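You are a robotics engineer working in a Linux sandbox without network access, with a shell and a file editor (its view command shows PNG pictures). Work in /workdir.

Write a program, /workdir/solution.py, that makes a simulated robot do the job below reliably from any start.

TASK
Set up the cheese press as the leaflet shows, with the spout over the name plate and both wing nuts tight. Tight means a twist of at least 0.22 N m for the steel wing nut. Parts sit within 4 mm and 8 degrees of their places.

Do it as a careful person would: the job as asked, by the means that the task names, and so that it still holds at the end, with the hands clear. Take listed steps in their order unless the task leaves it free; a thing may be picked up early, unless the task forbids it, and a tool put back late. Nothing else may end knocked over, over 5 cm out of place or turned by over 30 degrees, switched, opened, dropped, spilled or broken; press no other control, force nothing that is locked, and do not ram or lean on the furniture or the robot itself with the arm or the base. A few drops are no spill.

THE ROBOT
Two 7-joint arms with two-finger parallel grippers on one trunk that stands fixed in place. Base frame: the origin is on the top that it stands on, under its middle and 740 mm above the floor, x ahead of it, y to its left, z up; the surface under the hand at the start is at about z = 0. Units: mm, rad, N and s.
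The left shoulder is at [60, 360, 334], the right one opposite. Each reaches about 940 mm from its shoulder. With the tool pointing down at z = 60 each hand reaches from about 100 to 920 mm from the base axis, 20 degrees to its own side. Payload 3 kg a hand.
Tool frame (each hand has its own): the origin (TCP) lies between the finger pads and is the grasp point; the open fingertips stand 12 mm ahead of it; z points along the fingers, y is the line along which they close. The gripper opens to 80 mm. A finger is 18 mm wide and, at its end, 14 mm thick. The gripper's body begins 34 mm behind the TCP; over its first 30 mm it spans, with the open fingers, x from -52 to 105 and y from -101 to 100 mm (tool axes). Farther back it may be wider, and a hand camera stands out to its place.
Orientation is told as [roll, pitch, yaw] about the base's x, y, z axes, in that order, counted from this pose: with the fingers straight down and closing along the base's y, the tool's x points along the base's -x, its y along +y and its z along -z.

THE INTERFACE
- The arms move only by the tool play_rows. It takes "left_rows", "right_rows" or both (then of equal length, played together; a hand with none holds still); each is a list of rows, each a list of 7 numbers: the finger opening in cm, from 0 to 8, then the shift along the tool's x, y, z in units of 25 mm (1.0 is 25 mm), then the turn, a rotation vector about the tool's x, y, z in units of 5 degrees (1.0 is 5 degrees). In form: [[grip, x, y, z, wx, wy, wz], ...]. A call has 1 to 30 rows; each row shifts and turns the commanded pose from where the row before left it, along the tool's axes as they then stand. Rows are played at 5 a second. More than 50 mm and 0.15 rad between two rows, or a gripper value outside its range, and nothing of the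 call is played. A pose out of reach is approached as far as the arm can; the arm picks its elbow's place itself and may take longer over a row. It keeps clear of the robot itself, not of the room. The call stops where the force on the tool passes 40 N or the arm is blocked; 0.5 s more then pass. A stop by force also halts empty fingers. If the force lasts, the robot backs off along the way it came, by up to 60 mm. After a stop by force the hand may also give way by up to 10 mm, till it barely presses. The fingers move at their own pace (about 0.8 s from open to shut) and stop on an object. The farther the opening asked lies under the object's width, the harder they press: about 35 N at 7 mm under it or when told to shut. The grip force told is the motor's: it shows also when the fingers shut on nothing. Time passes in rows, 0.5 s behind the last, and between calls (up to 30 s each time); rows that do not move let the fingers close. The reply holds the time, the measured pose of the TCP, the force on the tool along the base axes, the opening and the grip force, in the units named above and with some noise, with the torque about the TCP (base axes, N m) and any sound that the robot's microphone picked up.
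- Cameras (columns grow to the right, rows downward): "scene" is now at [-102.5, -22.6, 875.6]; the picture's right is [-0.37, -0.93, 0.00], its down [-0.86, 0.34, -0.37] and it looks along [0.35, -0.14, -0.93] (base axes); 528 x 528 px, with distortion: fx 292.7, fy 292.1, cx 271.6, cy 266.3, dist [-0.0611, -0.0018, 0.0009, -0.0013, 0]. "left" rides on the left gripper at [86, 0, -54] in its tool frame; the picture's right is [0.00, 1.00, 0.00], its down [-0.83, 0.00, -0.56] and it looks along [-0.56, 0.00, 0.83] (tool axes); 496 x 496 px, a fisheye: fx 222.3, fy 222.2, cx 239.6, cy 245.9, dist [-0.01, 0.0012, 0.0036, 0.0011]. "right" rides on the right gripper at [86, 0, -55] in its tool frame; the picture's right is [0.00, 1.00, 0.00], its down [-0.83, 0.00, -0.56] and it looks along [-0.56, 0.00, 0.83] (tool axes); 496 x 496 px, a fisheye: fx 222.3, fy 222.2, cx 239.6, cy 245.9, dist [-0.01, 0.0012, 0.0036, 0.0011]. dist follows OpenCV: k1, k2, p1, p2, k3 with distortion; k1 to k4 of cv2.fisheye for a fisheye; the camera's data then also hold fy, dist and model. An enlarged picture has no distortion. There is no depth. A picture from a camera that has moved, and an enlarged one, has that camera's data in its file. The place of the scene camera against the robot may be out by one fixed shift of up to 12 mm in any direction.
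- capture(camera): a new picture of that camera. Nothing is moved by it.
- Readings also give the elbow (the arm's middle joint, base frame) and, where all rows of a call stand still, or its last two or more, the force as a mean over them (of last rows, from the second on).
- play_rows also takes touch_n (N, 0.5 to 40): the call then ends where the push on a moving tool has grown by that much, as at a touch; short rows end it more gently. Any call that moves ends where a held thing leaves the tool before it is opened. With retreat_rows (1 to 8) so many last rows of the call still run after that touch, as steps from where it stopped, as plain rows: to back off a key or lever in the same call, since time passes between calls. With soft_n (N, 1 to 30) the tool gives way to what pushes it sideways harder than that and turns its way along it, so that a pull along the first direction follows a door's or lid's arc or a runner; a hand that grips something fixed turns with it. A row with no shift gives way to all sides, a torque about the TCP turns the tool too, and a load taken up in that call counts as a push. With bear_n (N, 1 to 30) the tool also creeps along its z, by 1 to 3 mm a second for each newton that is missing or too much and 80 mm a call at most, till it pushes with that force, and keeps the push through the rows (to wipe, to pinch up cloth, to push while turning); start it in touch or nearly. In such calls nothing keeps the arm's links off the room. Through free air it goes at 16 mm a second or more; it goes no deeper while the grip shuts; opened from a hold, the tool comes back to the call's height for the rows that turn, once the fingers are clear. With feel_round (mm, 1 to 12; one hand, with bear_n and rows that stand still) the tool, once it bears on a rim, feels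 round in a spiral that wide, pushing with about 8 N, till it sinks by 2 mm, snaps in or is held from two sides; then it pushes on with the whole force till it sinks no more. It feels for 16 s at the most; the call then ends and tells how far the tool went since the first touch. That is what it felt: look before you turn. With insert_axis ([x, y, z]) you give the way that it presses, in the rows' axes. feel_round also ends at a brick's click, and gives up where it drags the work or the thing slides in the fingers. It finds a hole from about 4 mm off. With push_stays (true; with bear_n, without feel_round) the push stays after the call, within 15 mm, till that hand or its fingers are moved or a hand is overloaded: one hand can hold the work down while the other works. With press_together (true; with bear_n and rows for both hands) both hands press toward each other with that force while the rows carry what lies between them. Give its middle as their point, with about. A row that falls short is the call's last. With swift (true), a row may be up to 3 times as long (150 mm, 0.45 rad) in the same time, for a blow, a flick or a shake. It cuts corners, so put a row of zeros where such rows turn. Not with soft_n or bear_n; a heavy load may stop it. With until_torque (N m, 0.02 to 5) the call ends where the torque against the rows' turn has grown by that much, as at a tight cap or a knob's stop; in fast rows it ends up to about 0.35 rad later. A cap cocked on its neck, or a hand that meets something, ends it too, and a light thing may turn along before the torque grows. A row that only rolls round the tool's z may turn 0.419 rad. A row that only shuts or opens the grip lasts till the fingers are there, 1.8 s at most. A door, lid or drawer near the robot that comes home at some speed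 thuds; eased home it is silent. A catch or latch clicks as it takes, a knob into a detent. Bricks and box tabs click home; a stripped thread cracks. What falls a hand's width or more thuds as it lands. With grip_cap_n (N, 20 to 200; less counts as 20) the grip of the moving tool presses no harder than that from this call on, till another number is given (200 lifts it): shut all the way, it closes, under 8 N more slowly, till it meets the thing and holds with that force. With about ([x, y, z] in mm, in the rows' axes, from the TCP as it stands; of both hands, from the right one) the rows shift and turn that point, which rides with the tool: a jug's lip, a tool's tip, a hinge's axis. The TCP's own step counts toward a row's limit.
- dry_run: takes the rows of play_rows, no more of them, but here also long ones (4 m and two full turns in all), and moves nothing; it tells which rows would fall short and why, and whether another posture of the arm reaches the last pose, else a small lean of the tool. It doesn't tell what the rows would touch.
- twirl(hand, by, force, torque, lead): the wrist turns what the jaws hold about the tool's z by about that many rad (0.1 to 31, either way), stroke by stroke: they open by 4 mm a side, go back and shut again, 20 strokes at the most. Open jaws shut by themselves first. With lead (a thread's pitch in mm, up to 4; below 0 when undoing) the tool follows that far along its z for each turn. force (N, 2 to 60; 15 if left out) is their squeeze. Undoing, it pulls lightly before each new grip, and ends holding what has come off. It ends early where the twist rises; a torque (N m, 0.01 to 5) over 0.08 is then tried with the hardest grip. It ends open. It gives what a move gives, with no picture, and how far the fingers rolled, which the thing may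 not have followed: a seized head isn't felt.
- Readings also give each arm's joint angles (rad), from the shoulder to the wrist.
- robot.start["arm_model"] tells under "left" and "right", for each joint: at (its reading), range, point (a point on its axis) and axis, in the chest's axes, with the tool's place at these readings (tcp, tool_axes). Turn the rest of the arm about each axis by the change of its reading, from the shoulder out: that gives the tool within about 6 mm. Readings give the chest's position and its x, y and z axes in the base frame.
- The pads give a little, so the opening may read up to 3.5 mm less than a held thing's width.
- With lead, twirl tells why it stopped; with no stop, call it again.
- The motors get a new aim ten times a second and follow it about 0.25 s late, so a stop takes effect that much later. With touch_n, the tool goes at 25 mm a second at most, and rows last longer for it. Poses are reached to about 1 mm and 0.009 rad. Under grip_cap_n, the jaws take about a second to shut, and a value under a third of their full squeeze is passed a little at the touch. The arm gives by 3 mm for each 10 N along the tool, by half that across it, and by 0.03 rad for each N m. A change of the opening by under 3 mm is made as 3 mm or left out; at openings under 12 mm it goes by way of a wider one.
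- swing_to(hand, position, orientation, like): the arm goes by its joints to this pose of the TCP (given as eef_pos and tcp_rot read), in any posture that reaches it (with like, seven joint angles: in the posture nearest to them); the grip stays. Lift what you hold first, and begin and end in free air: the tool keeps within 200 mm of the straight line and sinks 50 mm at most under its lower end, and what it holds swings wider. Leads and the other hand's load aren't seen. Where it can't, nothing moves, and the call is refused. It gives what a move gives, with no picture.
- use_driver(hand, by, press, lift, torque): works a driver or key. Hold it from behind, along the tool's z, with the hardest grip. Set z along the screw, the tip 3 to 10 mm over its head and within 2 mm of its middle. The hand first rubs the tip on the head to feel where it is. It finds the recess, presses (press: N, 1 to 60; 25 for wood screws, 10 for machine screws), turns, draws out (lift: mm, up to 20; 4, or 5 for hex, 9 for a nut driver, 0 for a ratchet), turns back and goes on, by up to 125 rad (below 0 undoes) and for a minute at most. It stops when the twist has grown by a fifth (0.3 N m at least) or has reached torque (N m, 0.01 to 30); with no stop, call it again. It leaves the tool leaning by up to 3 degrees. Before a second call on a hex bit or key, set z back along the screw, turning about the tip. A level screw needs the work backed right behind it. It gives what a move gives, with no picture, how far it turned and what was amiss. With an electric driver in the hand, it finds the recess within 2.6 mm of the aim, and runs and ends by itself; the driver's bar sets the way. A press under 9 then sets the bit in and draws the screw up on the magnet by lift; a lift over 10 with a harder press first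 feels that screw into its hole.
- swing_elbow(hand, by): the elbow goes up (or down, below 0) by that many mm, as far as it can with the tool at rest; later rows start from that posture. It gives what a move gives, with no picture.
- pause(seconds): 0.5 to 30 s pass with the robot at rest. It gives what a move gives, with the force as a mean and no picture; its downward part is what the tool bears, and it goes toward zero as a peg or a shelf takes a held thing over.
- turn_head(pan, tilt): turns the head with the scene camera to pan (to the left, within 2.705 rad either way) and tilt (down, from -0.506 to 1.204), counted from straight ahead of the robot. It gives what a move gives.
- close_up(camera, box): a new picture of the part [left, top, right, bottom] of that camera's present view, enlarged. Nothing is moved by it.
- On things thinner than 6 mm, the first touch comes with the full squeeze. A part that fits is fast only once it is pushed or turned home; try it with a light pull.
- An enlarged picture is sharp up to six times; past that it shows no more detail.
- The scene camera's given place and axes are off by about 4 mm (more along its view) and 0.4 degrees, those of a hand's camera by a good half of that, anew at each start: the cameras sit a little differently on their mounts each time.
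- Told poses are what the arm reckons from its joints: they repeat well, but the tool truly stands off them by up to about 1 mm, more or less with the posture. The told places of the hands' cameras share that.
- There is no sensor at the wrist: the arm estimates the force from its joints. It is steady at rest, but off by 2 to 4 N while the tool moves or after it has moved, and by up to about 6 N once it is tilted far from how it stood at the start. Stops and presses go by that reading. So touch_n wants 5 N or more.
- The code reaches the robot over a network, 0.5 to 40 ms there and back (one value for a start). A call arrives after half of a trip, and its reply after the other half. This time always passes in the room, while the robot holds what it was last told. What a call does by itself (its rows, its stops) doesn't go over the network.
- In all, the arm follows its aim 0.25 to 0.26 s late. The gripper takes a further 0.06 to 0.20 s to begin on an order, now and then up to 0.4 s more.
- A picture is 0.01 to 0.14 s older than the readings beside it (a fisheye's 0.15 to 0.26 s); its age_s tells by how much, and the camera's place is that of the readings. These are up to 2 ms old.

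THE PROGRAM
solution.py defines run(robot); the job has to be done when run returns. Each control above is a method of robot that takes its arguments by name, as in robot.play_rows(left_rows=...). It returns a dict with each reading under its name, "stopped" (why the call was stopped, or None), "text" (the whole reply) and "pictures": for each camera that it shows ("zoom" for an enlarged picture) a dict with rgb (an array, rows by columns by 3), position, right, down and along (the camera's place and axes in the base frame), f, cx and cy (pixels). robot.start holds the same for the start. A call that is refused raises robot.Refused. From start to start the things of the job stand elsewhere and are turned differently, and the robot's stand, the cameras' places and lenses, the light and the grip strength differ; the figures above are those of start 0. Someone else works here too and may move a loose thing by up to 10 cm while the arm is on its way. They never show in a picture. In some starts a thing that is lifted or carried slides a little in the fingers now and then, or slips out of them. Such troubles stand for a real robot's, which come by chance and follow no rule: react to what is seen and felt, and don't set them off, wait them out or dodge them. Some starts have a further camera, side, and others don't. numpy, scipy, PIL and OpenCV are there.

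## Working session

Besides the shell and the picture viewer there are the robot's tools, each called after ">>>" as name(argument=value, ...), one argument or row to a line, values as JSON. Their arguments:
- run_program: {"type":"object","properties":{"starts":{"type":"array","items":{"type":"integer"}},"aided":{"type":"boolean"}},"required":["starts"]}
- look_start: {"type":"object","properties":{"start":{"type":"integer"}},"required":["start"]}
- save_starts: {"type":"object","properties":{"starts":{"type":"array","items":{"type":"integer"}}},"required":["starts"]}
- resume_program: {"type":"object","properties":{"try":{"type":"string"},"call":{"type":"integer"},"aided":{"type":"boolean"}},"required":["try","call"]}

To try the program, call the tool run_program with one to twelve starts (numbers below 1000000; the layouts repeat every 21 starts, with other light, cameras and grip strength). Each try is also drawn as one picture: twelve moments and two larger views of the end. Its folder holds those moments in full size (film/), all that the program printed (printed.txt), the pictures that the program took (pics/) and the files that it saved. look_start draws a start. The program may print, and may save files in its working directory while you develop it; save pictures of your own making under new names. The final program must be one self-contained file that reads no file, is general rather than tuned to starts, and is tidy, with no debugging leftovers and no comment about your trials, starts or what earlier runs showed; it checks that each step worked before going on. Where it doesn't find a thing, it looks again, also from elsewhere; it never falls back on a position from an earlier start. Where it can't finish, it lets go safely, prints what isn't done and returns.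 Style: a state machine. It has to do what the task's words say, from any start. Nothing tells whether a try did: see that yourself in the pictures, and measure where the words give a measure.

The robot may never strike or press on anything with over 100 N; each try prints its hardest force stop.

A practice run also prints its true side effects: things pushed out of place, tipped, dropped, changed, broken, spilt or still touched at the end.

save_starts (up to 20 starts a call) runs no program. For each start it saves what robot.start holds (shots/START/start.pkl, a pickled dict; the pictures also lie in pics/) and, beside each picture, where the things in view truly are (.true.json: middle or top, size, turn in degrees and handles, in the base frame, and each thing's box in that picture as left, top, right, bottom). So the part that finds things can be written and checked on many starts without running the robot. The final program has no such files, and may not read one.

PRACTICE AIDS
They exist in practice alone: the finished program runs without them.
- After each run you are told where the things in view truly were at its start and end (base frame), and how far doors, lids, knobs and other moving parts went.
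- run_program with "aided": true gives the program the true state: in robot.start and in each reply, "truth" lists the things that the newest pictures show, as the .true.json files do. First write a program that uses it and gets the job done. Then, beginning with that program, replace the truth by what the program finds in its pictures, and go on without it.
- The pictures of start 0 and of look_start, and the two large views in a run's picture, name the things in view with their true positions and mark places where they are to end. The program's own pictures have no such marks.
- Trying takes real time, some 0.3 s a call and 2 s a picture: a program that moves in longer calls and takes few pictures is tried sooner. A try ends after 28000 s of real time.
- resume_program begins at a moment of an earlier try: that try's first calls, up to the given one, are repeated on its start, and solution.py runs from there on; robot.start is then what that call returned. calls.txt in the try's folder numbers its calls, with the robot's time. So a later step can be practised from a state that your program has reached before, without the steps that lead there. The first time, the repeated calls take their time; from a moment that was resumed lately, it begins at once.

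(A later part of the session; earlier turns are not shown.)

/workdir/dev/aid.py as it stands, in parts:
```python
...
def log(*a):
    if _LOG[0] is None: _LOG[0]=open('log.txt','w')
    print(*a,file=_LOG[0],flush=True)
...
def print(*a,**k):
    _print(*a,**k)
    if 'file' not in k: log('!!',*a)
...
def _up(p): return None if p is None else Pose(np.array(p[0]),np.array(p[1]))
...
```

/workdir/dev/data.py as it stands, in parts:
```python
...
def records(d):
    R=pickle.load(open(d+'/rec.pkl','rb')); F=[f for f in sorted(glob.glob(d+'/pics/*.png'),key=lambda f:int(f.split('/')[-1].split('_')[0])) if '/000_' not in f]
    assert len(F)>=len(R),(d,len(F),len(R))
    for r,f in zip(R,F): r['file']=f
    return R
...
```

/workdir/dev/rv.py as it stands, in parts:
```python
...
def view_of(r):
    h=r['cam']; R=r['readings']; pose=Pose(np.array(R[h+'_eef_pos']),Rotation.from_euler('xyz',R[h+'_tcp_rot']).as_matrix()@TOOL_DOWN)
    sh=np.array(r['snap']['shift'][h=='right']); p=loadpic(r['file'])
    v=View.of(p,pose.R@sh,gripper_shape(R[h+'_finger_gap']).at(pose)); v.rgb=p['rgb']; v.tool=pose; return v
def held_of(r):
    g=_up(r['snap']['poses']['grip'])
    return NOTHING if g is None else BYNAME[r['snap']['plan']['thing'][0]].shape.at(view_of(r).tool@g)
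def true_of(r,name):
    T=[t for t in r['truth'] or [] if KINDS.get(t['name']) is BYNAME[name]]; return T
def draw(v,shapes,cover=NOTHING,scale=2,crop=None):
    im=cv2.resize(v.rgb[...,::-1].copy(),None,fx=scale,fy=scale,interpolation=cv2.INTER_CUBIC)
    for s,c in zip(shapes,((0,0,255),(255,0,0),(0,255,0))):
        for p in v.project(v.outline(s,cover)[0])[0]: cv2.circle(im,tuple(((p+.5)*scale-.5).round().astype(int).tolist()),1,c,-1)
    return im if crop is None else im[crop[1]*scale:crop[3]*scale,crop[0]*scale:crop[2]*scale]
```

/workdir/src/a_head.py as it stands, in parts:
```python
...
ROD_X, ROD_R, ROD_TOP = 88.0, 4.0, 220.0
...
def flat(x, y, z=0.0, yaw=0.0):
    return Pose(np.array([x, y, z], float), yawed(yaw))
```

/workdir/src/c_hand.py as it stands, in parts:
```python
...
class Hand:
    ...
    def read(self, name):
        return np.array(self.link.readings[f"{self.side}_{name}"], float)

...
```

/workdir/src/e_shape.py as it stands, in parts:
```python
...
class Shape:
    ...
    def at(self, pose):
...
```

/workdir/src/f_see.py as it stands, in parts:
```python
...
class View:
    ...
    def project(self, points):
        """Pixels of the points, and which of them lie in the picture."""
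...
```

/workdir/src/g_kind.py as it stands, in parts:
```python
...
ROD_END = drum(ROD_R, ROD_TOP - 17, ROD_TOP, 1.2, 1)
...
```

```bash
cd /workdir && cat dev/data.py; cat > /tmp/v.py <<'E'
exec(open('/workdir/dev/rv.py').read())
ims=[]
for s in (2,8,11,1):
    R=[r for r in records('runs/035_start%d'%s) if r['tag']=='seat' and r['zoom'] and len(r['snap']['placed'])==7]
    print(s,[r['call'] for r in R][:10])
    n=0
    for r in R:
        v=view_of(r); T=true_of(r,'base')
        base=_up(r['snap']['base'][1])
        rod=ROD_END.at(base@flat(-ROD_X,0))
        px,ins=v.project(rod.corners)
        if ins.all() and np.ptp(px[:,1])>80:
            ims.append(draw(v,[rod],held_of(r),1)); n+=1
            if n==2: break
ims=[cv2.resize(i,(496,496)) for i in ims]
while len(ims)%4: ims.append(ims[0]*0)
cv2.imwrite('/tmp/a.png',np.vstack([np.hstack(ims[i:i+4]) for i in range(0,len(ims),4)]))
E
python3 /tmp/v.py; for s in 1 3 4; do grep "cpu" runs/035_start$s/log.txt | awk '{a[$2]+=$3;t+=$3} END{for(k in a) printf "%s %.0f  ",k,a[k]; print "total",t}'; done; ls -la --time-style=full-iso runs/035_start*/log.txt
```

```text
import glob,pickle,json,cv2,numpy as np
def loadpic(f):
    p=json.load(open(f.replace('.png','.json'))); p['rgb']=cv2.imread(f)[...,::-1].copy(); p['file']=f
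    for k in('position','right','down','along'): p[k]=np.array(p[k])
    return p
def records(d):
    R=pickle.load(open(d+'/rec.pkl','rb')); F=[f for f in sorted(glob.glob(d+'/pics/*.png'),key=lambda f:int(f.split('/')[-1].split('_')[0])) if '/000_' not in f]
    assert len(F)>=len(R),(d,len(F),len(R))
    for r,f in zip(R,F): r['file']=f
    return R
def all_truth(R):
    S={}
    for r in R:
        for t in r['truth'] or []:
            if not any(u['name']==t['name'] and np.linalg.norm(np.subtract(u['centre'],t['centre']))<4 for u in S.values()): S[len(S)]=t
    return list(S.values())
SURVEYS=[d[:-8] for d in sorted(glob.glob('/workdir/runs/0[23][890]_start*/rec.pkl'))]
2 [524, 529, 530, 543, 544, 557, 558, 571, 572, 585]
8 [416, 421, 422, 435, 436, 449, 450, 463, 464, 477]
11 [394, 399, 400, 413, 414, 426, 427, 440, 441, 454]
1 [430, 435, 436]
carry 5  read_plate 2  survey 18  finish 0  tighten 11  run_down 8  check 1  seat 5  choose 16  approach 6  grasp 1  start 1  recover 0  total 73.6
carry 8  read_plate 1  survey 18  finish 0  tighten 10  run_down 6  check 1  seat 5  choose 29  approach 10  lay_down 0  grasp 1  start 1  recover 0  total 89.1
carry 7  read_plate 1  survey 37  finish 0  tighten 8  run_down 3  check 1  seat 6  choose 24  approach 13  lay_down 0  grasp 1  start 1  recover 0  total 101.6
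-rw-r--r-- 1 agent agent 101600 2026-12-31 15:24:09.854925428 +0000 runs/035_start1/log.txt
-rw-r--r-- 1 agent agent 100633 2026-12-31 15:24:18.462925791 +0000 runs/035_start10/log.txt
-rw-r--r-- 1 agent agent  82648 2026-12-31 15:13:15.502897828 +0000 runs/035_start11/log.txt
-rw-r--r-- 1 agent agent   3121 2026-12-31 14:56:17.906854908 +0000 runs/035_start12/log.txt
-rw-r--r-- 1 agent agent  72134 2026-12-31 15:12:44.438896518 +0000 runs/035_start13/log.txt
-rw-r--r-- 1 agent agent 101707 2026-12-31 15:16:49.398906850 +0000 runs/035_start2/log.txt
-rw-r--r-- 1 agent agent 117051 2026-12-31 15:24:23.018925983 +0000 runs/035_start3/log.txt
-rw-r--r-- 1 agent agent 129703 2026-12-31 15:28:10.386935573 +0000 runs/035_start4/log.txt
-rw-r--r-- 1 agent agent 146080 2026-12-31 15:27:18.926933403 +0000 runs/035_start5/log.txt
-rw-r--r-- 1 agent agent   2842 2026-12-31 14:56:54.726856461 +0000 runs/035_start6/log.txt
-rw-r--r-- 1 agent agent  71341 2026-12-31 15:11:37.746893705 +0000 runs/035_start8/log.txt
-rw-r--r-- 1 agent agent 104598 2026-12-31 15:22:52.886922181 +0000 runs/035_start9/log.txt
```

View /tmp/a.png

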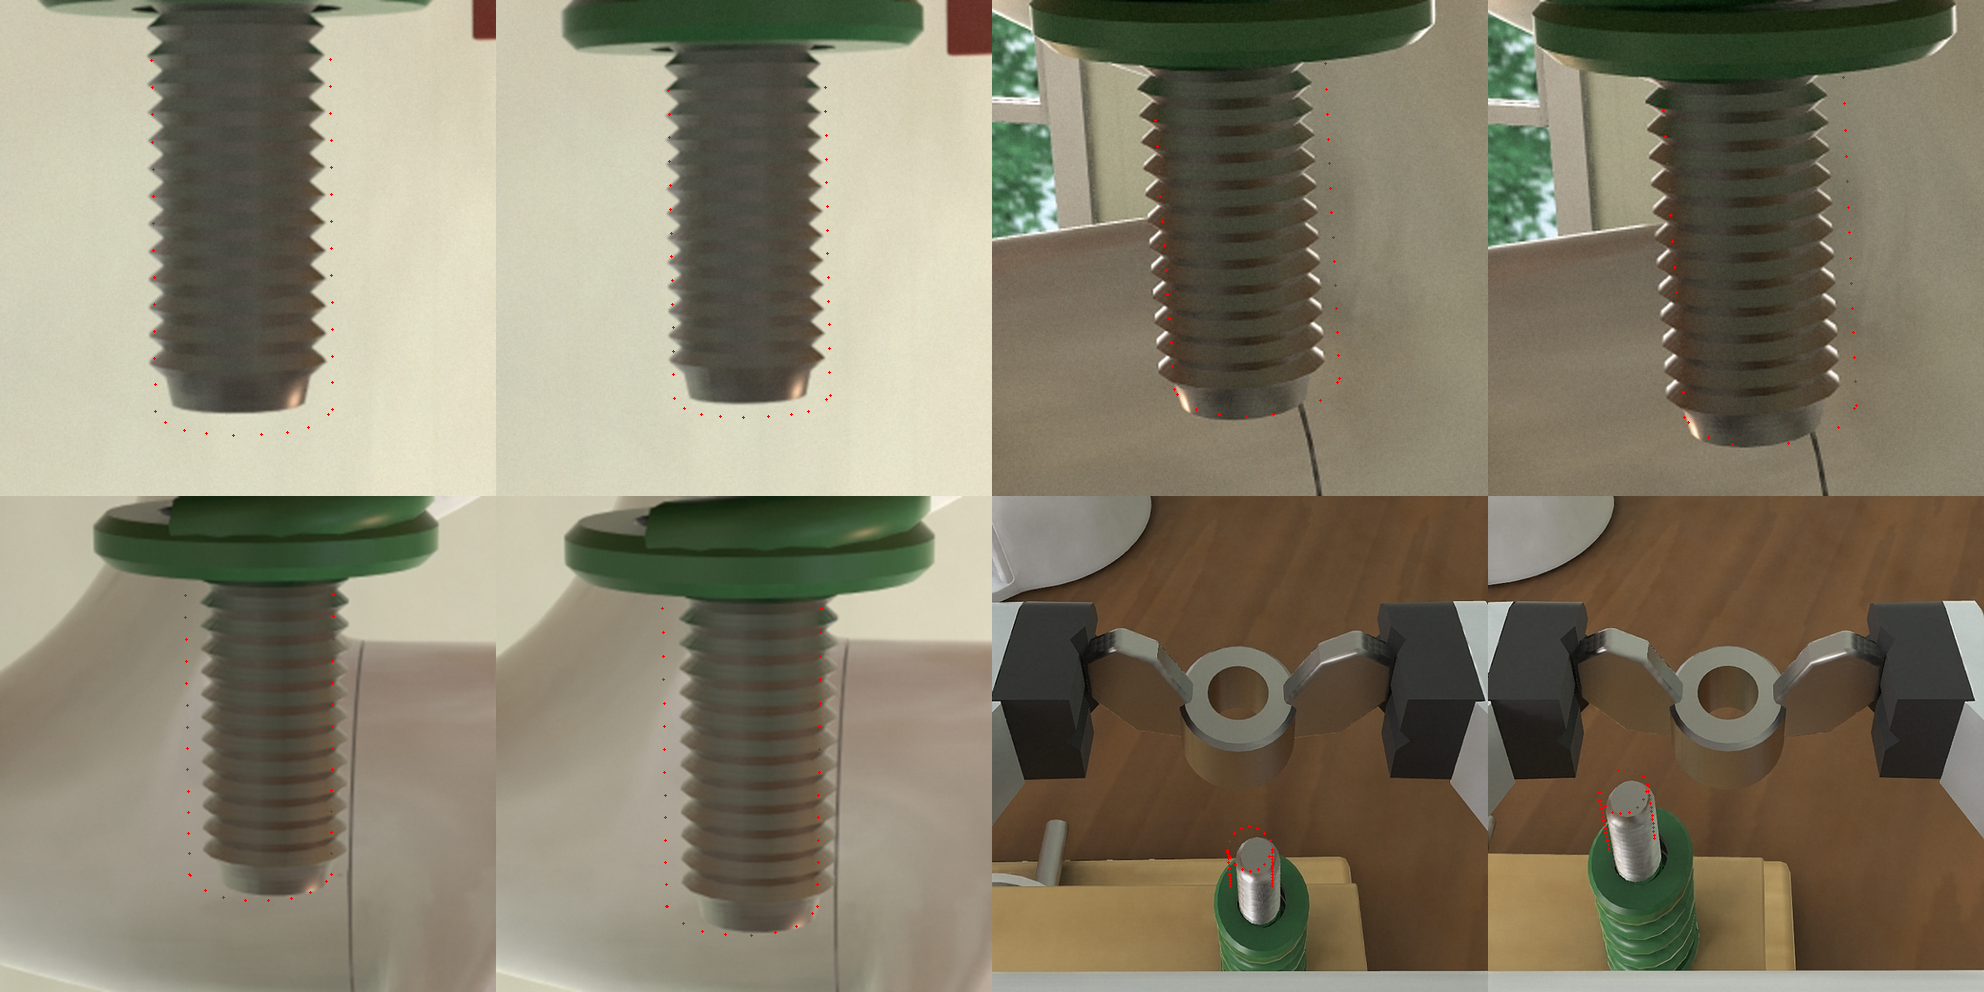

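```bash
cd /workdir && cat > dev/sm.py <<'E'
import sys,glob,re,numpy as np
for d in sorted(glob.glob('/workdir/runs/%s_start*'%sys.argv[1]),key=lambda d:int(d.split('start')[-1])):
    try: L=open(d+'/log.txt').read().split('\n')
    except OSError: continue
    out=[]; st=''
    for l in L:
        if l.startswith('STATE'): st=l.split()[1]+'/'+l.split()[6]
        if l.startswith('END'):
            T=eval(l[4:]); b=[t for t in T if t[0]=='press base']
            if b:
                b=b[0]; a=np.radians(b[2]); R=np.array([[np.cos(a),np.sin(a)],[-np.sin(a),np.cos(a)]])
                for t in T:
                    p=np.array(t[1][:2],float)
                    if t[0]=='drip tray': y=np.radians(t[2]); p+=14*np.array([-np.sin(y),np.cos(y)])
                    o=R@(p-b[1][:2])
                    if t[0] in('drip tray','curd hoop','follower disc','pusher block'): out.append('%s%s'%(t[0][:4],np.round(o,1))+(' %d°'%((t[2]-b[2]+180)%360-180) if t[0]=='drip tray' else ''))
        m=re.search(r'#(\d+) (play_|swing) (.) .*F\[([^\]]*)\]',l)
        if m:
            F=np.linalg.norm(eval(m[4])); 
            if F>25 or re.search('force on the tool|blocked',l): out.append('[F%.0f #%s %s]'%(F,m[1],st))
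    print(d.split('/')[-1],' '.join(out))
E
python3 dev/sm.py 035; grep -h -i "stopped" runs/035_start3/calls.txt runs/035_start5/calls.txt | grep -v -i "torque\|touch" | cut -c1-300| head; head -5 runs/035_start3/calls.txt | cut -c1-200
```

```text
035_start1 [F2 #73 seat/0] [F3 #116 seat/1] [F3 #118 seat/1] [F1 #167 seat/2] [F1 #169 seat/2] [F0 #256 seat/3] [F1 #258 seat/3] [F1 #299 seat/4] [F1 #301 seat/4] [F5 #302 seat/4] [F2 #304 seat/4] [F2 #346 seat/5] [F2 #349 seat/5] [F5 #352 seat/5] [F5 #354 seat/5] drip[-1.   1.4] 0° curd[-1.5  1.7] foll[-1.5  1.7] push[-1.1  2.6]
035_start2 [F1 #76 seat/0] [F1 #78 seat/0] [F2 #119 seat/1] [F3 #121 seat/1] [F5 #167 seat/2] [F3 #169 seat/2] [F1 #254 seat/3] [F2 #256 seat/3] [F2 #296 seat/4] [F2 #298 seat/4] [F4 #535 seat/7] [F3 #537 seat/7] [F2 #549 seat/7] [F3 #551 seat/7] [F3 #563 seat/7] [F3 #565 seat/7] [F3 #577 seat/7] [F4 #579 seat/7] [F3 #591 seat/7] [F5 #593 seat/7] [F4 #603 seat/7] [F4 #605 seat/7] [F3 #617 seat/7] [F3 #619 seat/7] [F4 #640 seat/7] [F3 #642 seat/7] [F3 #652 seat/7] [F3 #654 seat/7] [F3 #666 seat/7] [F2 #668 seat/7] [F3 #680 seat/7] [F3 #682 seat/7] [F3 #694 seat/7] [F1 #696 seat/7] [F3 #708 seat/7] [F2 #710 seat/7] [F3 #722 seat/7] [F3 #724 seat/7] drip[ 1.2 -0. ] -1° curd[ 1. -1.] foll[ 2. -1.] push[2. 0.]
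035_start3 [F3 #76 seat/0] [F3 #78 seat/0] [F2 #151 seat/1] [F3 #153 seat/1] [F3 #246 seat/3] [F2 #248 seat/3] [F2 #416 lay_down/7] [F4 #501 lay_down/8] drip[0.4 1. ] 1° curd[0.9 1.1] foll[1.9 2.1] push[1.9 2.1]
035_start4 [F2 #118 seat/0] [F1 #215 seat/2] [F2 #217 seat/2] [F1 #352 seat/4] [F1 #354 seat/4] [F3 #439 seat/6] [F1 #441 seat/6] [F3 #453 seat/6] [F5 #455 seat/6] [F3 #468 seat/6] [F1 #557 lay_down/8] [F2 #690 seat/8] drip[-0.3 -2. ] -3° curd[-1. -2.] foll[-1. -1.] push[ 0. -1.]
035_start5 [F3 #76 seat/0] [F3 #78 seat/0] [F4 #90 seat/0] [F3 #92 seat/0] [F3 #104 seat/0] [F2 #106 seat/0] [F3 #233 seat/0] [F3 #235 seat/0] [F3 #279 seat/1] [F2 #374 seat/3] [F2 #376 seat/3] [F1 #418 seat/4] [F2 #463 seat/5] [F7 #465 seat/5] [F4 #467 seat/5] [F4 #596 seat/7] [F4 #598 seat/7] [F3 #611 seat/7] drip[-0.5  1.7] -5° curd[-1.1  0.9] foll[-1.1  0.9] push[-2.2  1.8]
035_start6 drip[217.7 297. ] -85° curd[-337.7  190.9] foll[-460.6  143.3] push[-221.    82.8]
035_start8 [F2 #72 seat/0] [F2 #74 seat/0] [F3 #166 seat/2] [F3 #168 seat/2] [F2 #216 seat/3] [F3 #427 seat/7] [F3 #429 seat/7] [F2 #441 seat/7] [F3 #443 seat/7] [F3 #455 seat/7] [F3 #457 seat/7] [F2 #469 seat/7] [F2 #471 seat/7] [F2 #483 seat/7] [F2 #485 seat/7] [F3 #497 seat/7] [F3 #499 seat/7] [F3 #511 seat/7] [F3 #513 seat/7] drip[-1.4  1.1] 0° curd[-0.9  1.1] foll[0. 0.] push[-1.   0.1]
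035_start9 [F0 #80 seat/0] [F2 #82 seat/0] [F2 #95 seat/0] [F4 #97 seat/0] [F4 #184 seat/1] [F4 #186 seat/1] [F1 #232 seat/2] [F1 #234 seat/2] [F2 #322 seat/4] [F5 #369 seat/5] [F4 #371 seat/5] [F1 #463 seat/7] [F1 #465 seat/7] [F4 #526 seat/8] drip[ 1.  -0.1] 1° curd[ 2.  -0.1] foll[ 2.9 -1.2] push[ 3.  -0.2]
035_start10 [F1 #76 seat/0] [F1 #78 seat/0] [F2 #123 seat/1] [F2 #125 seat/1] [F4 #217 seat/3] [F2 #265 seat/4] [F1 #267 seat/4] [F3 #269 seat/4] [F1 #271 seat/4] [F3 #284 seat/4] [F2 #286 seat/4] [F4 #300 seat/4] [F2 #389 seat/6] [F4 #391 seat/6] [F3 #403 seat/6] [F2 #405 seat/6] drip[0.5 0.7] 0° curd[0.7 1.2] foll[0.7 1.2] push[0.7 1.2]
035_start11 [F2 #78 seat/0] [F3 #80 seat/0] [F2 #123 seat/1] [F2 #125 seat/1] [F1 #176 seat/2] [F3 #178 seat/2] [F1 #225 seat/3] [F2 #227 seat/3] [F3 #312 seat/5] [F6 #314 seat/5] [F5 #405 seat/7] [F5 #407 seat/7] [F3 #418 seat/7] [F3 #420 seat/7] [F3 #432 seat/7] [F4 #434 seat/7] [F2 #446 seat/7] [F2 #448 seat/7] [F4 #460 seat/7] [F5 #462 seat/7] [F5 #474 seat/7] [F4 #476 seat/7] [F3 #488 seat/7] [F3 #490 seat/7] [F4 #511 seat/7] [F4 #513 seat/7] [F3 #525 seat/7] [F4 #527 seat/7] [F4 #539 seat/7] [F3 #541 seat/7] [F3 #553 seat/7] [F3 #555 seat/7] [F3 #567 seat/7] [F2 #569 seat/7] [F3 #581 seat/7] [F3 #583 seat/7] [F3 #595 seat/7] [F4 #597 seat/7] drip[0.5 0. ] 2° curd[0.9 1.1] foll[-0.1  2. ] push[-0.1  2. ]
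035_start12 drip[ 153.9 -250.5] -96° curd[ -5. 217.] foll[ 37. 382.] push[ -12. -195.]
035_start13 [F2 #100 seat/0] [F3 #102 seat/0] [F1 #190 seat/2] [F1 #192 seat/2] [F2 #283 seat/4] [F1 #286 seat/4] [F2 #288 seat/4] [F2 #290 seat/4] [F2 #292 seat/4] [F3 #303 seat/4] [F2 #305 seat/4] [F3 #307 seat/4] [F1 #320 seat/4] drip[-1.5  0. ] 0° curd[-1.  1.] foll[-1.  0.] push[-1.  0.]
1 1.1 s play_rows
2 3.4 s swing_to
3 6.3 s swing_to
4 8.6 s swing_to
5 9.3 s play_rows
```

```bash
cd /workdir && sed -i "s/if F>25 or re.search('force on the tool|blocked',l)/if F>20 or re.search('blocked|passed 40|40 N|by force',l) or ('stopped' in l and not re.search('touch_n|until_torque|left the tool',l))/" dev/sm.py; python3 dev/sm.py 035; grep -h "stopped" runs/035_start3/log.txt runs/035_start5/log.txt | sed 's/.*stopped/stopped/' | sed 's/[0-9.]\+/N/g' | cut -c1-110 | sort | uniq -c; grep -n "stopped" runs/035_start3/log.txt | grep -v "touch_n\|until_torque" | cut -c1-330
```

```text
035_start1 drip[-1.   1.4] 0° curd[-1.5  1.7] foll[-1.5  1.7] push[-1.1  2.6]
035_start2 drip[ 1.2 -0. ] -1° curd[ 1. -1.] foll[ 2. -1.] push[2. 0.]
035_start3 [F2 #416 lay_down/7] [F2 #417 lay_down/7] [F2 #418 lay_down/7] [F2 #419 approach/7] [F1 #420 approach/7] [F4 #421 approach/7] [F4 #422 approach/7] [F1 #426 approach/7] [F1 #427 approach/7] [F1 #431 approach/7] [F3 #432 approach/7] [F1 #436 grasp/7] [F1 #437 grasp/7] [F3 #438 grasp/7] [F3 #439 grasp/7] [F1 #443 grasp/7] [F3 #447 carry/7] [F5 #448 carry/7] [F5 #452 seat/7] [F6 #453 seat/7] [F5 #458 seat/7] [F6 #459 seat/7] [F6 #460 seat/7] [F5 #461 seat/7] [F6 #462 seat/7] [F6 #463 seat/7] [F6 #464 seat/7] [F5 #468 check/7] [F4 #469 approach/8] [F5 #470 approach/8] [F3 #471 approach/8] [F3 #472 approach/8] [F2 #476 approach/8] [F3 #477 approach/8] [F2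 #481 grasp/8] [F4 #482 grasp/8] [F3 #483 grasp/8] [F3 #484 grasp/8] [F2 #485 grasp/8] [F3 #489 grasp/8] [F2 #493 carry/8] [F3 #494 carry/8] [F3 #498 lay_down/8] [F2 #499 lay_down/8] [F2 #500 lay_down/8] [F4 #501 lay_down/8] [F4 #502 lay_down/8] [F1 #503 lay_down/8] [F2 #504 lay_down/8] [F1 #505 approach/8] [F2 #506 approach/8] [F3 #507 approach/8] [F1 #511 approach/8] [F1 #512 approach/8] [F2 #516 approach/8] [F2 #517 approach/8] [F2 #521 grasp/8] [F1 #522 grasp/8] [F3 #523 grasp/8] [F2 #524 grasp/8] [F2 #528 grasp/8] [F3 #532 carry/8] [F5 #533 carry/8] [F5 #537 seat/8] [F6 #538 seat/8] [F4 #543 seat/8] [F4 #544 seat/8] [F8 #545 seat/8] [F8 #546 seat/8] [F8 #547 seat/8] [F4 #548 seat/8] [F4 #552 check/8] [F5 #553 run_down/9] [F2 #554 run_down/9] [F3 #555 run_down/9] [F2 #556 run_down/9] [F2 #557 run_down/9] [F1 #558 run_down/9] [F1 #559 run_down/9] [F3 #563 run_down/9] [F3 #567 run_down/9] [F2 #568 run_down/9] [F1 #569 run_down/9] [F2 #570 run_down/9] [F2 #571 run_down/9] [F1 #572 run_down/9] [F1 #573 run_down/9] [F1 #574 run_down/9] [F1 #575 run_down/9] [F1 #576 run_down/9] [F1 #577 run_down/9] [F1 #578 run_down/9] [F1 #579 run_down/9] [F1 #580 run_down/9] [F1 #581 run_down/9] [F2 #582 run_down/9] [F3 #583 run_down/9] [F3 #584 run_down/9] [F3 #585 run_down/9] [F3 #586 run_down/9] [F1 #587 run_down/9] [F2 #588 run_down/9] [F2 #589 run_down/9] [F2 #590 run_down/9] [F2 #591 run_down/9] [F3 #592 run_down/9] [F2 #593 run_down/9] [F2 #594 run_down/9] [F2 #595 run_down/9] [F2 #596 run_down/9] [F2 #597 run_down/9] [F2 #598 run_down/9] [F2 #599 run_down/9] [F3 #600 run_down/9] [F2 #601 run_down/9] [F2 #602 run_down/9] [F2 #603 run_down/9] [F1 #604 run_down/9] [F2 #605 run_down/9] [F2 #606 run_down/9] [F1 #607 run_down/9] [F2 #608 run_down/9] [F2 #609 run_down/9] [F2 #610 run_down/9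] [F2 #611 run_down/9] [F1 #612 run_down/9] [F2 #613 run_down/9] [F2 #614 run_down/9] [F2 #615 run_down/9] [F2 #616 run_down/9] [F2 #617 run_down/9] [F2 #618 run_down/9] [F2 #619 run_down/9] [F3 #620 run_down/9] [F1 #621 run_down/9] [F1 #622 run_down/9] [F2 #623 run_down/9] [F2 #624 run_down/9] [F2 #628 run_down/9] [F2 #632 run_down/9] [F3 #633 tighten/9] [F1 #634 tighten/9] [F2 #635 tighten/9] [F3 #636 tighten/9] [F3 #637 tighten/9] [F3 #638 tighten/9] [F3 #639 tighten/9] [F2 #643 tighten/9] [F2 #647 tighten/9] [F4 #648 tighten/9] [F2 #649 tighten/9] [F2 #650 tighten/9] [F2 #651 tighten/9] [F2 #652 tighten/9] [F2 #653 tighten/9] [F1 #654 tighten/9] [F1 #655 tighten/9] [F1 #656 tighten/9] [F2 #657 tighten/9] [F3 #658 tighten/9] [F3 #659 tighten/9] [F3 #660 tighten/9] [F4 #661 tighten/9] [F3 #662 tighten/9] [F4 #663 tighten/9] [F3 #664 tighten/9] [F3 #665 tighten/9] [F3 #666 tighten/9] [F3 #667 tighten/9] [F4 #668 tighten/9] [F3 #669 tighten/9] [F3 #670 tighten/9] [F2 #671 tighten/9] [F3 #672 tighten/9] [F3 #673 tighten/9] [F4 #674 tighten/9] [F4 #675 tighten/9] [F4 #676 tighten/9] [F3 #677 tighten/9] [F3 #678 tighten/9] [F2 #679 tighten/9] [F2 #680 tighten/9] [F2 #681 tighten/9] [F3 #682 tighten/9] [F3 #683 tighten/9] [F3 #684 tighten/9] [F1 #685 tighten/9] [F1 #686 tighten/9] [F1 #687 tighten/9] [F2 #688 tighten/9] [F4 #689 tighten/9] [F3 #690 tighten/9] [F2 #691 tighten/9] [F2 #692 tighten/9] [F2 #693 tighten/9] [F2 #694 tighten/9] [F2 #695 tighten/9] [F1 #696 tighten/9] [F2 #697 tighten/9] [F2 #698 tighten/9] [F2 #699 tighten/9] [F4 #700 tighten/9] [F2 #701 tighten/9] [F1 #702 tighten/9] [F2 #703 tighten/9] [F2 #704 tighten/9] [F2 #705 tighten/9] [F3 #706 tighten/9] [F4 #707 tighten/9] [F2 #708 tighten/9] [F2 #709 tighten/9] [F2 #710 tighten/9] [F2 #711 tighten/9] [F2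 #712 tighten/9] [F2 #713 tighten/9] [F2 #714 tighten/9] [F2 #715 tighten/9] [F2 #716 tighten/9] [F2 #717 tighten/9] [F2 #718 tighten/9] [F2 #719 tighten/9] [F3 #720 tighten/9] [F2 #721 tighten/9] [F2 #722 tighten/9] [F2 #723 tighten/9] [F1 #724 tighten/9] [F2 #725 tighten/9] [F1 #726 tighten/9] [F1 #727 tighten/9] [F1 #728 tighten/9] [F1 #729 tighten/9] [F2 #730 tighten/9] [F4 #731 tighten/9] [F4 #732 tighten/9] [F2 #733 tighten/9] [F2 #734 tighten/9] [F3 #735 tighten/9] [F2 #736 tighten/9] [F2 #737 tighten/9] [F3 #738 tighten/9] [F3 #739 tighten/9] [F4 #740 tighten/9] [F2 #741 tighten/9] [F2 #742 tighten/9] [F2 #743 tighten/9] [F2 #744 tighten/9] [F2 #745 tighten/9] [F2 #746 tighten/9] [F2 #747 tighten/9] [F1 #751 tighten/9] [F1 #755 tighten/9] [F1 #756 tighten/9] [F3 #757 tighten/9] [F2 #758 tighten/9] [F3 #759 tighten/9] [F4 #760 tighten/9] [F4 #761 tighten/9] [F1 #762 tighten/9] [F2 #763 tighten/9] [F1 #764 tighten/9] [F1 #765 tighten/9] [F2 #766 tighten/9] [F2 #767 tighten/9] [F2 #768 tighten/9] [F2 #769 tighten/9] [F2 #770 tighten/9] [F2 #771 tighten/9] [F5 #772 tighten/9] [F2 #773 tighten/9] [F1 #774 tighten/9] [F1 #775 tighten/9] [F1 #776 tighten/9] [F2 #777 tighten/9] [F3 #778 tighten/9] [F2 #779 tighten/9] [F2 #780 tighten/9] [F2 #781 tighten/9] [F3 #782 tighten/9] [F2 #783 tighten/9] [F2 #784 tighten/9] [F3 #785 tighten/9] [F3 #786 tighten/9] [F2 #787 tighten/9] [F2 #788 tighten/9] [F2 #792 tighten/9] [F3 #796 tighten/9] [F3 #797 tighten/9] [F1 #798 tighten/9] [F1 #799 tighten/9] [F1 #800 tighten/9] [F1 #801 tighten/9] [F2 #802 tighten/9] [F2 #803 tighten/9] [F2 #804 tighten/9] [F1 #805 tighten/9] [F1 #806 tighten/9] [F2 #807 tighten/9] [F2 #808 tighten/9] [F2 #809 finish/9] drip[0.4 1. ] 1° curd[0.9 1.1] foll[1.9 2.1] push[1.9 2.1]
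035_start4 drip[-0.3 -2. ] -3° curd[-1. -2.] foll[-1. -1.] push[ 0. -1.]
035_start5 [F2 #106 seat/0] [F1 #107 seat/0] [F2 #108 seat/0] [F2 #112 check/0] [F1 #113 approach/0] [F1 #114 approach/0] [F1 #118 approach/0] [F1 #119 approach/0] [F1 #120 approach/0] [F1 #124 grasp/0] [F1 #125 grasp/0] [F1 #126 grasp/0] [F1 #127 grasp/0] [F7 #128 grasp/0] [F4 #132 grasp/0] [F3 #136 carry/0] [F4 #137 carry/0] [F2 #141 lay_down/0] [F3 #142 lay_down/0] [F4 #143 lay_down/0] [F2 #144 lay_down/0] [F3 #145 lay_down/0] [F1 #146 lay_down/0] [F1 #147 lay_down/0] [F2 #148 survey/0] [F2 #149 survey/0] [F4 #158 survey/0] [F1 #167 approach/0] [F1 #168 approach/0] [F2 #172 approach/0] [F1 #173 approach/0] [F2 #178 recover/0] [F2 #179 survey/0] [F3 #188 survey/0] [F1 #197 approach/0] [F1 #198 approach/0] [F1 #202 approach/0] [F1 #203 approach/0] [F1 #207 grasp/0] [F1 #208 grasp/0] [F1 #209 grasp/0] [F3 #213 grasp/0] [F2 #217 carry/0] [F2 #218 carry/0] [F3 #222 seat/0] [F3 #223 seat/0] [F3 #227 seat/0] [F3 #228 seat/0] [F3 #229 seat/0] [F3 #230 seat/0] [F3 #231 seat/0] [F2 #232 seat/0] [F3 #233 seat/0] [F3 #234 seat/0] [F3 #235 seat/0] [F2 #236 seat/0] [F1 #237 seat/0] [F2 #241 check/0] [F3 #242 approach/1] [F2 #243 approach/1] [F2 #244 approach/1] [F3 #245 approach/1] [F2 #249 approach/1] [F1 #250 approach/1] [F1 #254 grasp/1] [F2 #255 grasp/1] [F1 #256 grasp/1] [F1 #257 grasp/1] [F1 #258 grasp/1] [F5 #261 grasp/1] [F5 #264 carry/1] [F4 #265 carry/1] [F5 #268 seat/1] [F4 #269 seat/1] [F4 #273 seat/1] [F4 #274 seat/1] [F4 #275 seat/1] [F5 #276 seat/1] [F4 #277 seat/1] [F4 #278 seat/1] [F3 #279 seat/1] [F4 #280 seat/1] [F1 #281 seat/1] [F1 #282 seat/1] [F2 #283 seat/1] [F1 #287 check/1] [F1 #288 approach/2] [F2 #289 approach/2] [F2 #293 approach/2] [F2 #294 approach/2] [F2 #298 grasp/2] [F2 #299 grasp/2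] [F1 #300 grasp/2] [F1 #301 grasp/2] [F2 #305 grasp/2] [F2 #309 carry/2] [F2 #310 carry/2] [F2 #314 seat/2] [F3 #315 seat/2] [F3 #320 seat/2] [F3 #321 seat/2] [F3 #322 seat/2] [F3 #323 seat/2] [F1 #324 seat/2] [F2 #325 seat/2] [F3 #326 seat/2] [F2 #327 seat/2] [F2 #328 seat/2] [F2 #332 check/2] [F2 #333 approach/3] [F1 #334 approach/3] [F2 #335 approach/3] [F1 #336 approach/3] [F1 #337 approach/3] [F2 #341 approach/3] [F2 #342 approach/3] [F2 #346 grasp/3] [F2 #347 grasp/3] [F2 #348 grasp/3] [F1 #349 grasp/3] [F1 #350 grasp/3] [F2 #354 grasp/3] [F1 #358 carry/3] [F1 #362 seat/3] [F1 #363 seat/3] [F2 #368 seat/3] [F2 #369 seat/3] [F2 #370 seat/3] [F3 #371 seat/3] [F1 #372 seat/3] [F1 #373 seat/3] [F2 #374 seat/3] [F3 #375 seat/3] [F2 #376 seat/3] [F2 #377 seat/3] [F2 #378 seat/3] [F2 #382 check/3] [F2 #383 approach/4] [F1 #384 approach/4] [F1 #385 approach/4] [F2 #388 approach/4] [F2 #389 approach/4] [F1 #392 grasp/4] [F1 #393 grasp/4] [F1 #394 grasp/4] [F1 #395 grasp/4] [F1 #396 grasp/4] [F3 #399 grasp/4] [F4 #402 carry/4] [F3 #403 carry/4] [F3 #406 seat/4] [F2 #407 seat/4] [F3 #412 seat/4] [F1 #413 seat/4] [F1 #414 seat/4] [F1 #415 seat/4] [F1 #416 seat/4] [F2 #417 seat/4] [F1 #418 seat/4] [F2 #419 seat/4] [F3 #420 seat/4] [F2 #421 seat/4] [F2 #422 seat/4] [F2 #425 check/4] [F1 #426 approach/5] [F1 #427 approach/5] [F1 #428 approach/5] [F2 #432 approach/5] [F1 #433 approach/5] [F1 #437 grasp/5] [F1 #438 grasp/5] [F2 #439 grasp/5] [F2 #440 grasp/5] [F1 #441 grasp/5] [F2 #445 grasp/5] [F1 #449 carry/5] [F1 #450 carry/5] [F1 #454 seat/5] [F2 #455 seat/5] [F1 #460 seat/5] [F1 #461 seat/5] [F1 #462 seat/5] [F2 #463 seat/5] [F6 #464 seat/5] [F7 #465 seat/5] [F10 #466 seat/5] [F4 #467 seat/5] [F2 #468 seat/5] [F1 #469 seat/5] [F2 #473 check/5] [F2 #474 approach/6] [F2 #475 approach/6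] [F2 #476 approach/6] [F2 #477 approach/6] [F2 #481 approach/6] [F1 #482 approach/6] [F1 #486 grasp/6] [F1 #487 grasp/6] [F2 #488 grasp/6] [F2 #489 grasp/6] [F2 #490 grasp/6] [F2 #494 grasp/6] [F2 #498 carry/6] [F2 #499 carry/6] [F3 #503 seat/6] [F3 #504 seat/6] [F2 #509 seat/6] [F1 #510 seat/6] [F1 #511 seat/6] [F2 #512 seat/6] [F1 #513 seat/6] [F1 #514 seat/6] [F3 #515 seat/6] [F1 #519 check/6] [F1 #520 approach/7] [F2 #521 approach/7] [F1 #522 approach/7] [F1 #523 approach/7] [F1 #527 approach/7] [F1 #528 approach/7] [F1 #532 grasp/7] [F1 #533 grasp/7] [F0 #534 grasp/7] [F1 #538 grasp/7] [F2 #540 recover/7] [F2 #541 recover/7] [F2 #542 survey/7] [F1 #543 survey/7] [F2 #560 approach/7] [F2 #561 approach/7] [F2 #562 approach/7] [F2 #566 approach/7] [F2 #567 approach/7] [F2 #571 grasp/7] [F1 #572 grasp/7] [F2 #573 grasp/7] [F3 #577 grasp/7] [F3 #581 carry/7] [F3 #582 carry/7] [F3 #586 seat/7] [F3 #587 seat/7] [F4 #592 seat/7] [F4 #593 seat/7] [F4 #594 seat/7] [F4 #595 seat/7] [F4 #596 seat/7] [F4 #597 seat/7] [F4 #598 seat/7] [F3 #599 seat/7] [F3 #600 seat/7] [F3 #601 seat/7] [F4 #606 seat/7] [F3 #607 seat/7] [F3 #608 seat/7] [F3 #609 seat/7] [F3 #610 seat/7] [F3 #611 seat/7] [F3 #612 seat/7] [F3 #613 seat/7] [F2 #617 check/7] [F3 #618 approach/8] [F3 #619 approach/8] [F2 #620 approach/8] [F2 #621 approach/8] [F1 #622 approach/8] [F2 #623 approach/8] [F2 #624 approach/8] [F2 #625 approach/8] [F1 #629 approach/8] [F1 #630 approach/8] [F1 #634 grasp/8] [F1 #635 grasp/8] [F1 #636 grasp/8] [F3 #640 grasp/8] [F1 #644 carry/8] [F1 #646 carry/8] [F2 #647 carry/8] [F2 #648 carry/8] [F3 #649 carry/8] [F2 #653 seat/8] [F2 #654 seat/8] [F1 #659 seat/8] [F1 #660 seat/8] [F2 #661 seat/8] [F2 #662 seat/8] [F2 #663 seat/8] [F3 #664 seat/8] [F2 #665 seat/8] [F2 #666 seat/8] [F1 #670 check/8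] [F2 #671 run_down/9] [F2 #672 run_down/9] [F2 #673 run_down/9] [F3 #674 run_down/9] [F3 #675 run_down/9] [F2 #679 run_down/9] [F1 #683 run_down/9] [F1 #684 run_down/9] [F1 #685 run_down/9] [F1 #686 run_down/9] [F1 #687 run_down/9] [F1 #688 run_down/9] [F1 #689 run_down/9] [F3 #690 run_down/9] [F3 #691 run_down/9] [F3 #692 run_down/9] [F1 #693 run_down/9] [F1 #694 run_down/9] [F2 #695 run_down/9] [F2 #696 run_down/9] [F2 #697 run_down/9] [F2 #698 run_down/9] [F2 #699 run_down/9] [F2 #700 run_down/9] [F2 #701 run_down/9] [F2 #702 run_down/9] [F1 #703 run_down/9] [F1 #704 run_down/9] [F2 #705 run_down/9] [F2 #706 run_down/9] [F3 #707 run_down/9] [F2 #708 run_down/9] [F2 #709 run_down/9] [F2 #710 run_down/9] [F2 #711 run_down/9] [F2 #712 run_down/9] [F2 #713 run_down/9] [F2 #714 run_down/9] [F1 #715 run_down/9] [F1 #716 run_down/9] [F1 #717 run_down/9] [F2 #718 run_down/9] [F2 #719 run_down/9] [F2 #720 run_down/9] [F1 #721 run_down/9] [F1 #722 run_down/9] [F3 #723 run_down/9] [F2 #724 run_down/9] [F3 #725 run_down/9] [F2 #726 run_down/9] [F2 #727 run_down/9] [F2 #728 run_down/9] [F2 #729 run_down/9] [F2 #730 run_down/9] [F3 #731 run_down/9] [F3 #732 run_down/9] [F2 #733 run_down/9] [F2 #734 run_down/9] [F3 #735 run_down/9] [F2 #736 run_down/9] [F2 #737 run_down/9] [F2 #738 run_down/9] [F2 #739 run_down/9] [F2 #740 run_down/9] [F3 #744 run_down/9] [F2 #748 run_down/9] [F3 #749 tighten/9] [F2 #750 tighten/9] [F1 #751 tighten/9] [F1 #752 tighten/9] [F1 #753 tighten/9] [F2 #754 tighten/9] [F2 #755 tighten/9] [F2 #759 tighten/9] [F2 #763 tighten/9] [F2 #764 tighten/9] [F2 #765 tighten/9] [F2 #766 tighten/9] [F2 #767 tighten/9] [F2 #768 tighten/9] [F1 #769 tighten/9] [F1 #770 tighten/9] [F1 #771 tighten/9] [F1 #772 tighten/9] [F1 #773 tighten/9] [F3 #774 tighten/9] [F2 #775 tighten/9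] [F1 #776 tighten/9] [F2 #777 tighten/9] [F2 #778 tighten/9] [F2 #779 tighten/9] [F1 #780 tighten/9] [F2 #781 tighten/9] [F1 #782 tighten/9] [F2 #783 tighten/9] [F2 #784 tighten/9] [F2 #785 tighten/9] [F1 #786 tighten/9] [F1 #787 tighten/9] [F1 #788 tighten/9] [F2 #789 tighten/9] [F2 #790 tighten/9] [F2 #791 tighten/9] [F1 #792 tighten/9] [F1 #793 tighten/9] [F2 #794 tighten/9] [F2 #795 tighten/9] [F1 #796 tighten/9] [F2 #797 tighten/9] [F1 #798 tighten/9] [F1 #799 tighten/9] [F2 #800 tighten/9] [F3 #801 tighten/9] [F3 #802 tighten/9] [F3 #803 tighten/9] [F3 #804 tighten/9] [F4 #805 tighten/9] [F2 #806 tighten/9] [F2 #807 tighten/9] [F2 #808 tighten/9] [F3 #809 tighten/9] [F3 #810 tighten/9] [F1 #811 tighten/9] [F2 #812 tighten/9] [F2 #813 tighten/9] [F1 #814 tighten/9] [F2 #815 tighten/9] [F2 #816 tighten/9] [F3 #817 tighten/9] [F3 #818 tighten/9] [F3 #819 tighten/9] [F3 #820 tighten/9] [F3 #821 tighten/9] [F1 #822 tighten/9] [F1 #823 tighten/9] [F2 #824 tighten/9] [F3 #825 tighten/9] [F3 #826 tighten/9] [F1 #827 tighten/9] [F1 #828 tighten/9] [F1 #829 tighten/9] [F1 #830 tighten/9] [F2 #831 tighten/9] [F1 #832 tighten/9] [F2 #833 tighten/9] [F1 #834 tighten/9] [F2 #835 tighten/9] [F2 #836 tighten/9] [F2 #837 tighten/9] [F1 #838 tighten/9] [F1 #839 tighten/9] [F1 #840 tighten/9] [F2 #841 tighten/9] [F2 #842 tighten/9] [F1 #843 tighten/9] [F1 #844 tighten/9] [F1 #845 tighten/9] [F1 #846 tighten/9] [F2 #847 tighten/9] [F1 #848 tighten/9] [F0 #849 tighten/9] [F1 #850 tighten/9] [F1 #851 tighten/9] [F1 #852 tighten/9] [F1 #853 tighten/9] [F2 #854 tighten/9] [F2 #855 tighten/9] [F2 #856 tighten/9] [F3 #857 tighten/9] [F3 #858 tighten/9] [F2 #859 tighten/9] [F2 #860 tighten/9] [F2 #861 tighten/9] [F2 #862 tighten/9] [F1 #863 tighten/9] [F3 #864 tighten/9] [F2 #865 tighten/9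] [F2 #866 tighten/9] [F1 #867 tighten/9] [F2 #868 tighten/9] [F2 #869 tighten/9] [F2 #870 tighten/9] [F2 #874 tighten/9] [F2 #878 tighten/9] [F2 #879 tighten/9] [F2 #880 tighten/9] [F2 #881 tighten/9] [F2 #882 tighten/9] [F3 #883 tighten/9] [F4 #884 tighten/9] [F1 #885 tighten/9] [F1 #886 tighten/9] [F1 #887 tighten/9] [F1 #888 tighten/9] [F1 #889 tighten/9] [F2 #890 tighten/9] [F3 #891 tighten/9] [F2 #892 tighten/9] [F2 #893 tighten/9] [F2 #894 tighten/9] [F2 #895 tighten/9] [F2 #896 tighten/9] [F1 #897 tighten/9] [F1 #898 tighten/9] [F2 #899 tighten/9] [F2 #900 tighten/9] [F2 #901 tighten/9] [F2 #902 tighten/9] [F2 #903 tighten/9] [F1 #904 tighten/9] [F1 #905 tighten/9] [F1 #906 tighten/9] [F1 #907 tighten/9] [F1 #908 tighten/9] [F2 #909 tighten/9] [F1 #910 tighten/9] [F2 #911 tighten/9] [F2 #912 tighten/9] [F2 #913 tighten/9] [F1 #914 tighten/9] [F2 #915 tighten/9] [F3 #916 tighten/9] [F3 #917 tighten/9] [F2 #918 tighten/9] [F2 #919 tighten/9] [F2 #920 tighten/9] [F2 #921 tighten/9] [F2 #922 tighten/9] [F2 #923 tighten/9] [F1 #927 tighten/9] [F1 #931 tighten/9] [F1 #932 tighten/9] [F2 #933 tighten/9] [F2 #934 tighten/9] [F2 #935 tighten/9] [F2 #936 tighten/9] [F2 #937 tighten/9] [F1 #938 tighten/9] [F1 #939 tighten/9] [F1 #940 tighten/9] [F2 #941 tighten/9] [F2 #942 tighten/9] [F2 #943 tighten/9] [F3 #944 tighten/9] [F2 #945 finish/9] [F2 #946 finish/9] drip[-0.5  1.7] -5° curd[-1.1  0.9] foll[-1.1  0.9] push[-2.2  1.8]
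035_start6 drip[217.7 297. ] -85° curd[-337.7  190.9] foll[-460.6  143.3] push[-221.    82.8]
035_start8 drip[-1.4  1.1] 0° curd[-0.9  1.1] foll[0. 0.] push[-1.   0.1]
035_start9 drip[ 1.  -0.1] 1° curd[ 2.  -0.1] foll[ 2.9 -1.2] push[ 3.  -0.2]
035_start10 drip[0.5 0.7] 0° curd[0.7 1.2] foll[0.7 1.2] push[0.7 1.2]
035_start11 drip[0.5 0. ] 2° curd[0.9 1.1] foll[-0.1  2. ] push[-0.1  2. ]
035_start12 drip[ 153.9 -250.5] -96° curd[ -5. 217.] foll[ 37. 382.] push[ -12. -195.]
035_start13 drip[-1.5  0. ] 0° curd[-1.  1.] foll[-1.  0.] push[-1.  0.]
     21 stopped in row N (left hand): the force on the tool changed by as much as was asked; the commanded pose now li
      1 stopped in row N (left hand): the force on the tool passed its limit at N N (the readings are from after the s
      1 stopped in row N (left hand): the held thing left the tool; the commanded pose is now the measured one
      1 stopped in row N (left hand): the held thing left the tool; the commanded pose is now the measured one']  
      8 stopped in row N (left hand): the torque grew by the amount asked; the commanded pose is now the measured one'
      3 stopped in row N (right hand): the force on the tool changed by as much as was asked; the commanded pose now l
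      1 stopped in row N (right hand): the force on the tool passed its limit at N N (the readings are from after the 
      1 stopped in row N (right hand): the held thing left the tool; the commanded pose is now the measured one']  
      9 stopped in row N (right hand): the torque grew by the amount asked; the commanded pose is now the measured one
600:  #416 play_ r t436.1 p[405.8, -29.0, 12.5] r[0.0, -0.005, 1.335] F[-1.0, 0.9, 1.0] T[0.15, 0.04, -0.17] g37.2/0  ['stops so far: 1, the hardest at 40 N', 'stopped in row 1 (right hand): the force on the tool passed its limit at 40 N (the readings are from after the stop); the commande']  
```

```bash
cd /workdir && grep -n "^=stroke\|^=nut\|^STATE\|^!!" runs/035_start3/log.txt | awk '/run_down/{f=1} f' | cut -c1-150 | head -70
```

```text
808:STATE run_down call 552 t579 placed 9 setbacks 0
828:=nut at [371.4 282.6 220.1] err [ 0.4  0.6 -0.9] yaw 142/-35.0 tilt 0/0 z 208.6
836:=stroke (0.4, 0.9) 2.13 False z 208.2
842:=stroke (0.4, 0.9) 3.14 False z 207.6
848:=stroke (0.4, 0.9) 3.14 False z 207.0
854:=stroke (0.4, 0.9) 3.14 False z 206.4
860:=stroke (0.4, 0.9) 3.14 False z 205.7
866:=stroke (0.4, 0.9) 3.14 False z 205.1
872:=stroke (0.4, 0.9) 3.14 False z 204.5
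878:=stroke (0.4, 0.9) 3.14 False z 203.9
884:=stroke (0.4, 0.9) 3.14 False z 203.2
890:=stroke (0.4, 0.9) 3.14 False z 202.6
893:STATE run_down call 619 t675 placed 9 setbacks 1
911:=nut at [371.1 282.9 214.1] err [ 0.1  0.9 -0.9] yaw 20/18.0 tilt 0/0 z 202.6
914:STATE tighten call 632 t691 placed 9 setbacks 0
934:=nut at [360.5 106.4 219.7] err [ 0.5 -0.6 -1.3] yaw 23/-156.0 tilt 0/0 z 208.3
942:=stroke (0.4, 0.9) 3.20 False z 207.6
948:=stroke (0.4, 0.9) 3.14 False z 207.0
954:=stroke (0.4, 0.9) 3.14 False z 206.4
960:=stroke (0.4, 0.9) 3.14 False z 205.7
966:=stroke (0.4, 0.9) 3.14 False z 205.1
972:=stroke (0.4, 0.9) 3.14 False z 204.5
979:=stroke (0.07, 0.45) 3.14 False z 203.9
986:=stroke (0.07, 0.45) 3.14 False z 203.2
993:=stroke (0.07, 0.45) 3.14 False z 202.6
1000:=stroke (0.07, 0.45) 3.14 False z 202.0
1009:=stroke (0.07, 0.45) 3.14 False z 201.4
1018:=stroke (0.07, 0.45) 3.14 False z 200.7
1026:=stroke (0.07, 0.45) 3.14 False z 200.1
1034:=stroke (0.07, 0.45) 2.93 True z 199.5
1040:=stroke (0.07, 0.55) 0.07 True z 199.5
1043:STATE tighten call 738 t904 placed 9 setbacks 0
1065:=nut at [371.  283.  214.4] err [-0.   1.  -0.6] yaw 13/18.0 tilt 0/0 z 203.0
1074:=stroke (0.07, 0.45) 3.02 False z 202.4
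1080:=stroke (0.07, 0.45) 0.26 True z 202.3
1087:=stroke (0.07, 0.55) 2.88 False z 201.7
1093:=stroke (0.07, 0.45) 0.04 True z 201.7
1099:=stroke (0.07, 0.55) 0.04 True z 201.7
1102:STATE tighten call 784 t991 placed 9 setbacks 0
1119:=nut at [360.6 106.7 212.2] err [ 0.6 -0.3  0.2] yaw 33/-147.0 tilt 0/0 z 200.8
1127:=stroke (0.07, 0.45) 0.04 True z 200.8
1133:=stroke (0.07, 0.55) 0.04 True z 200.8
1136:STATE finish call 808 t1017 placed 9 setbacks 0
1138:!! The cheese press is set up, and both wing nuts are tight.
```

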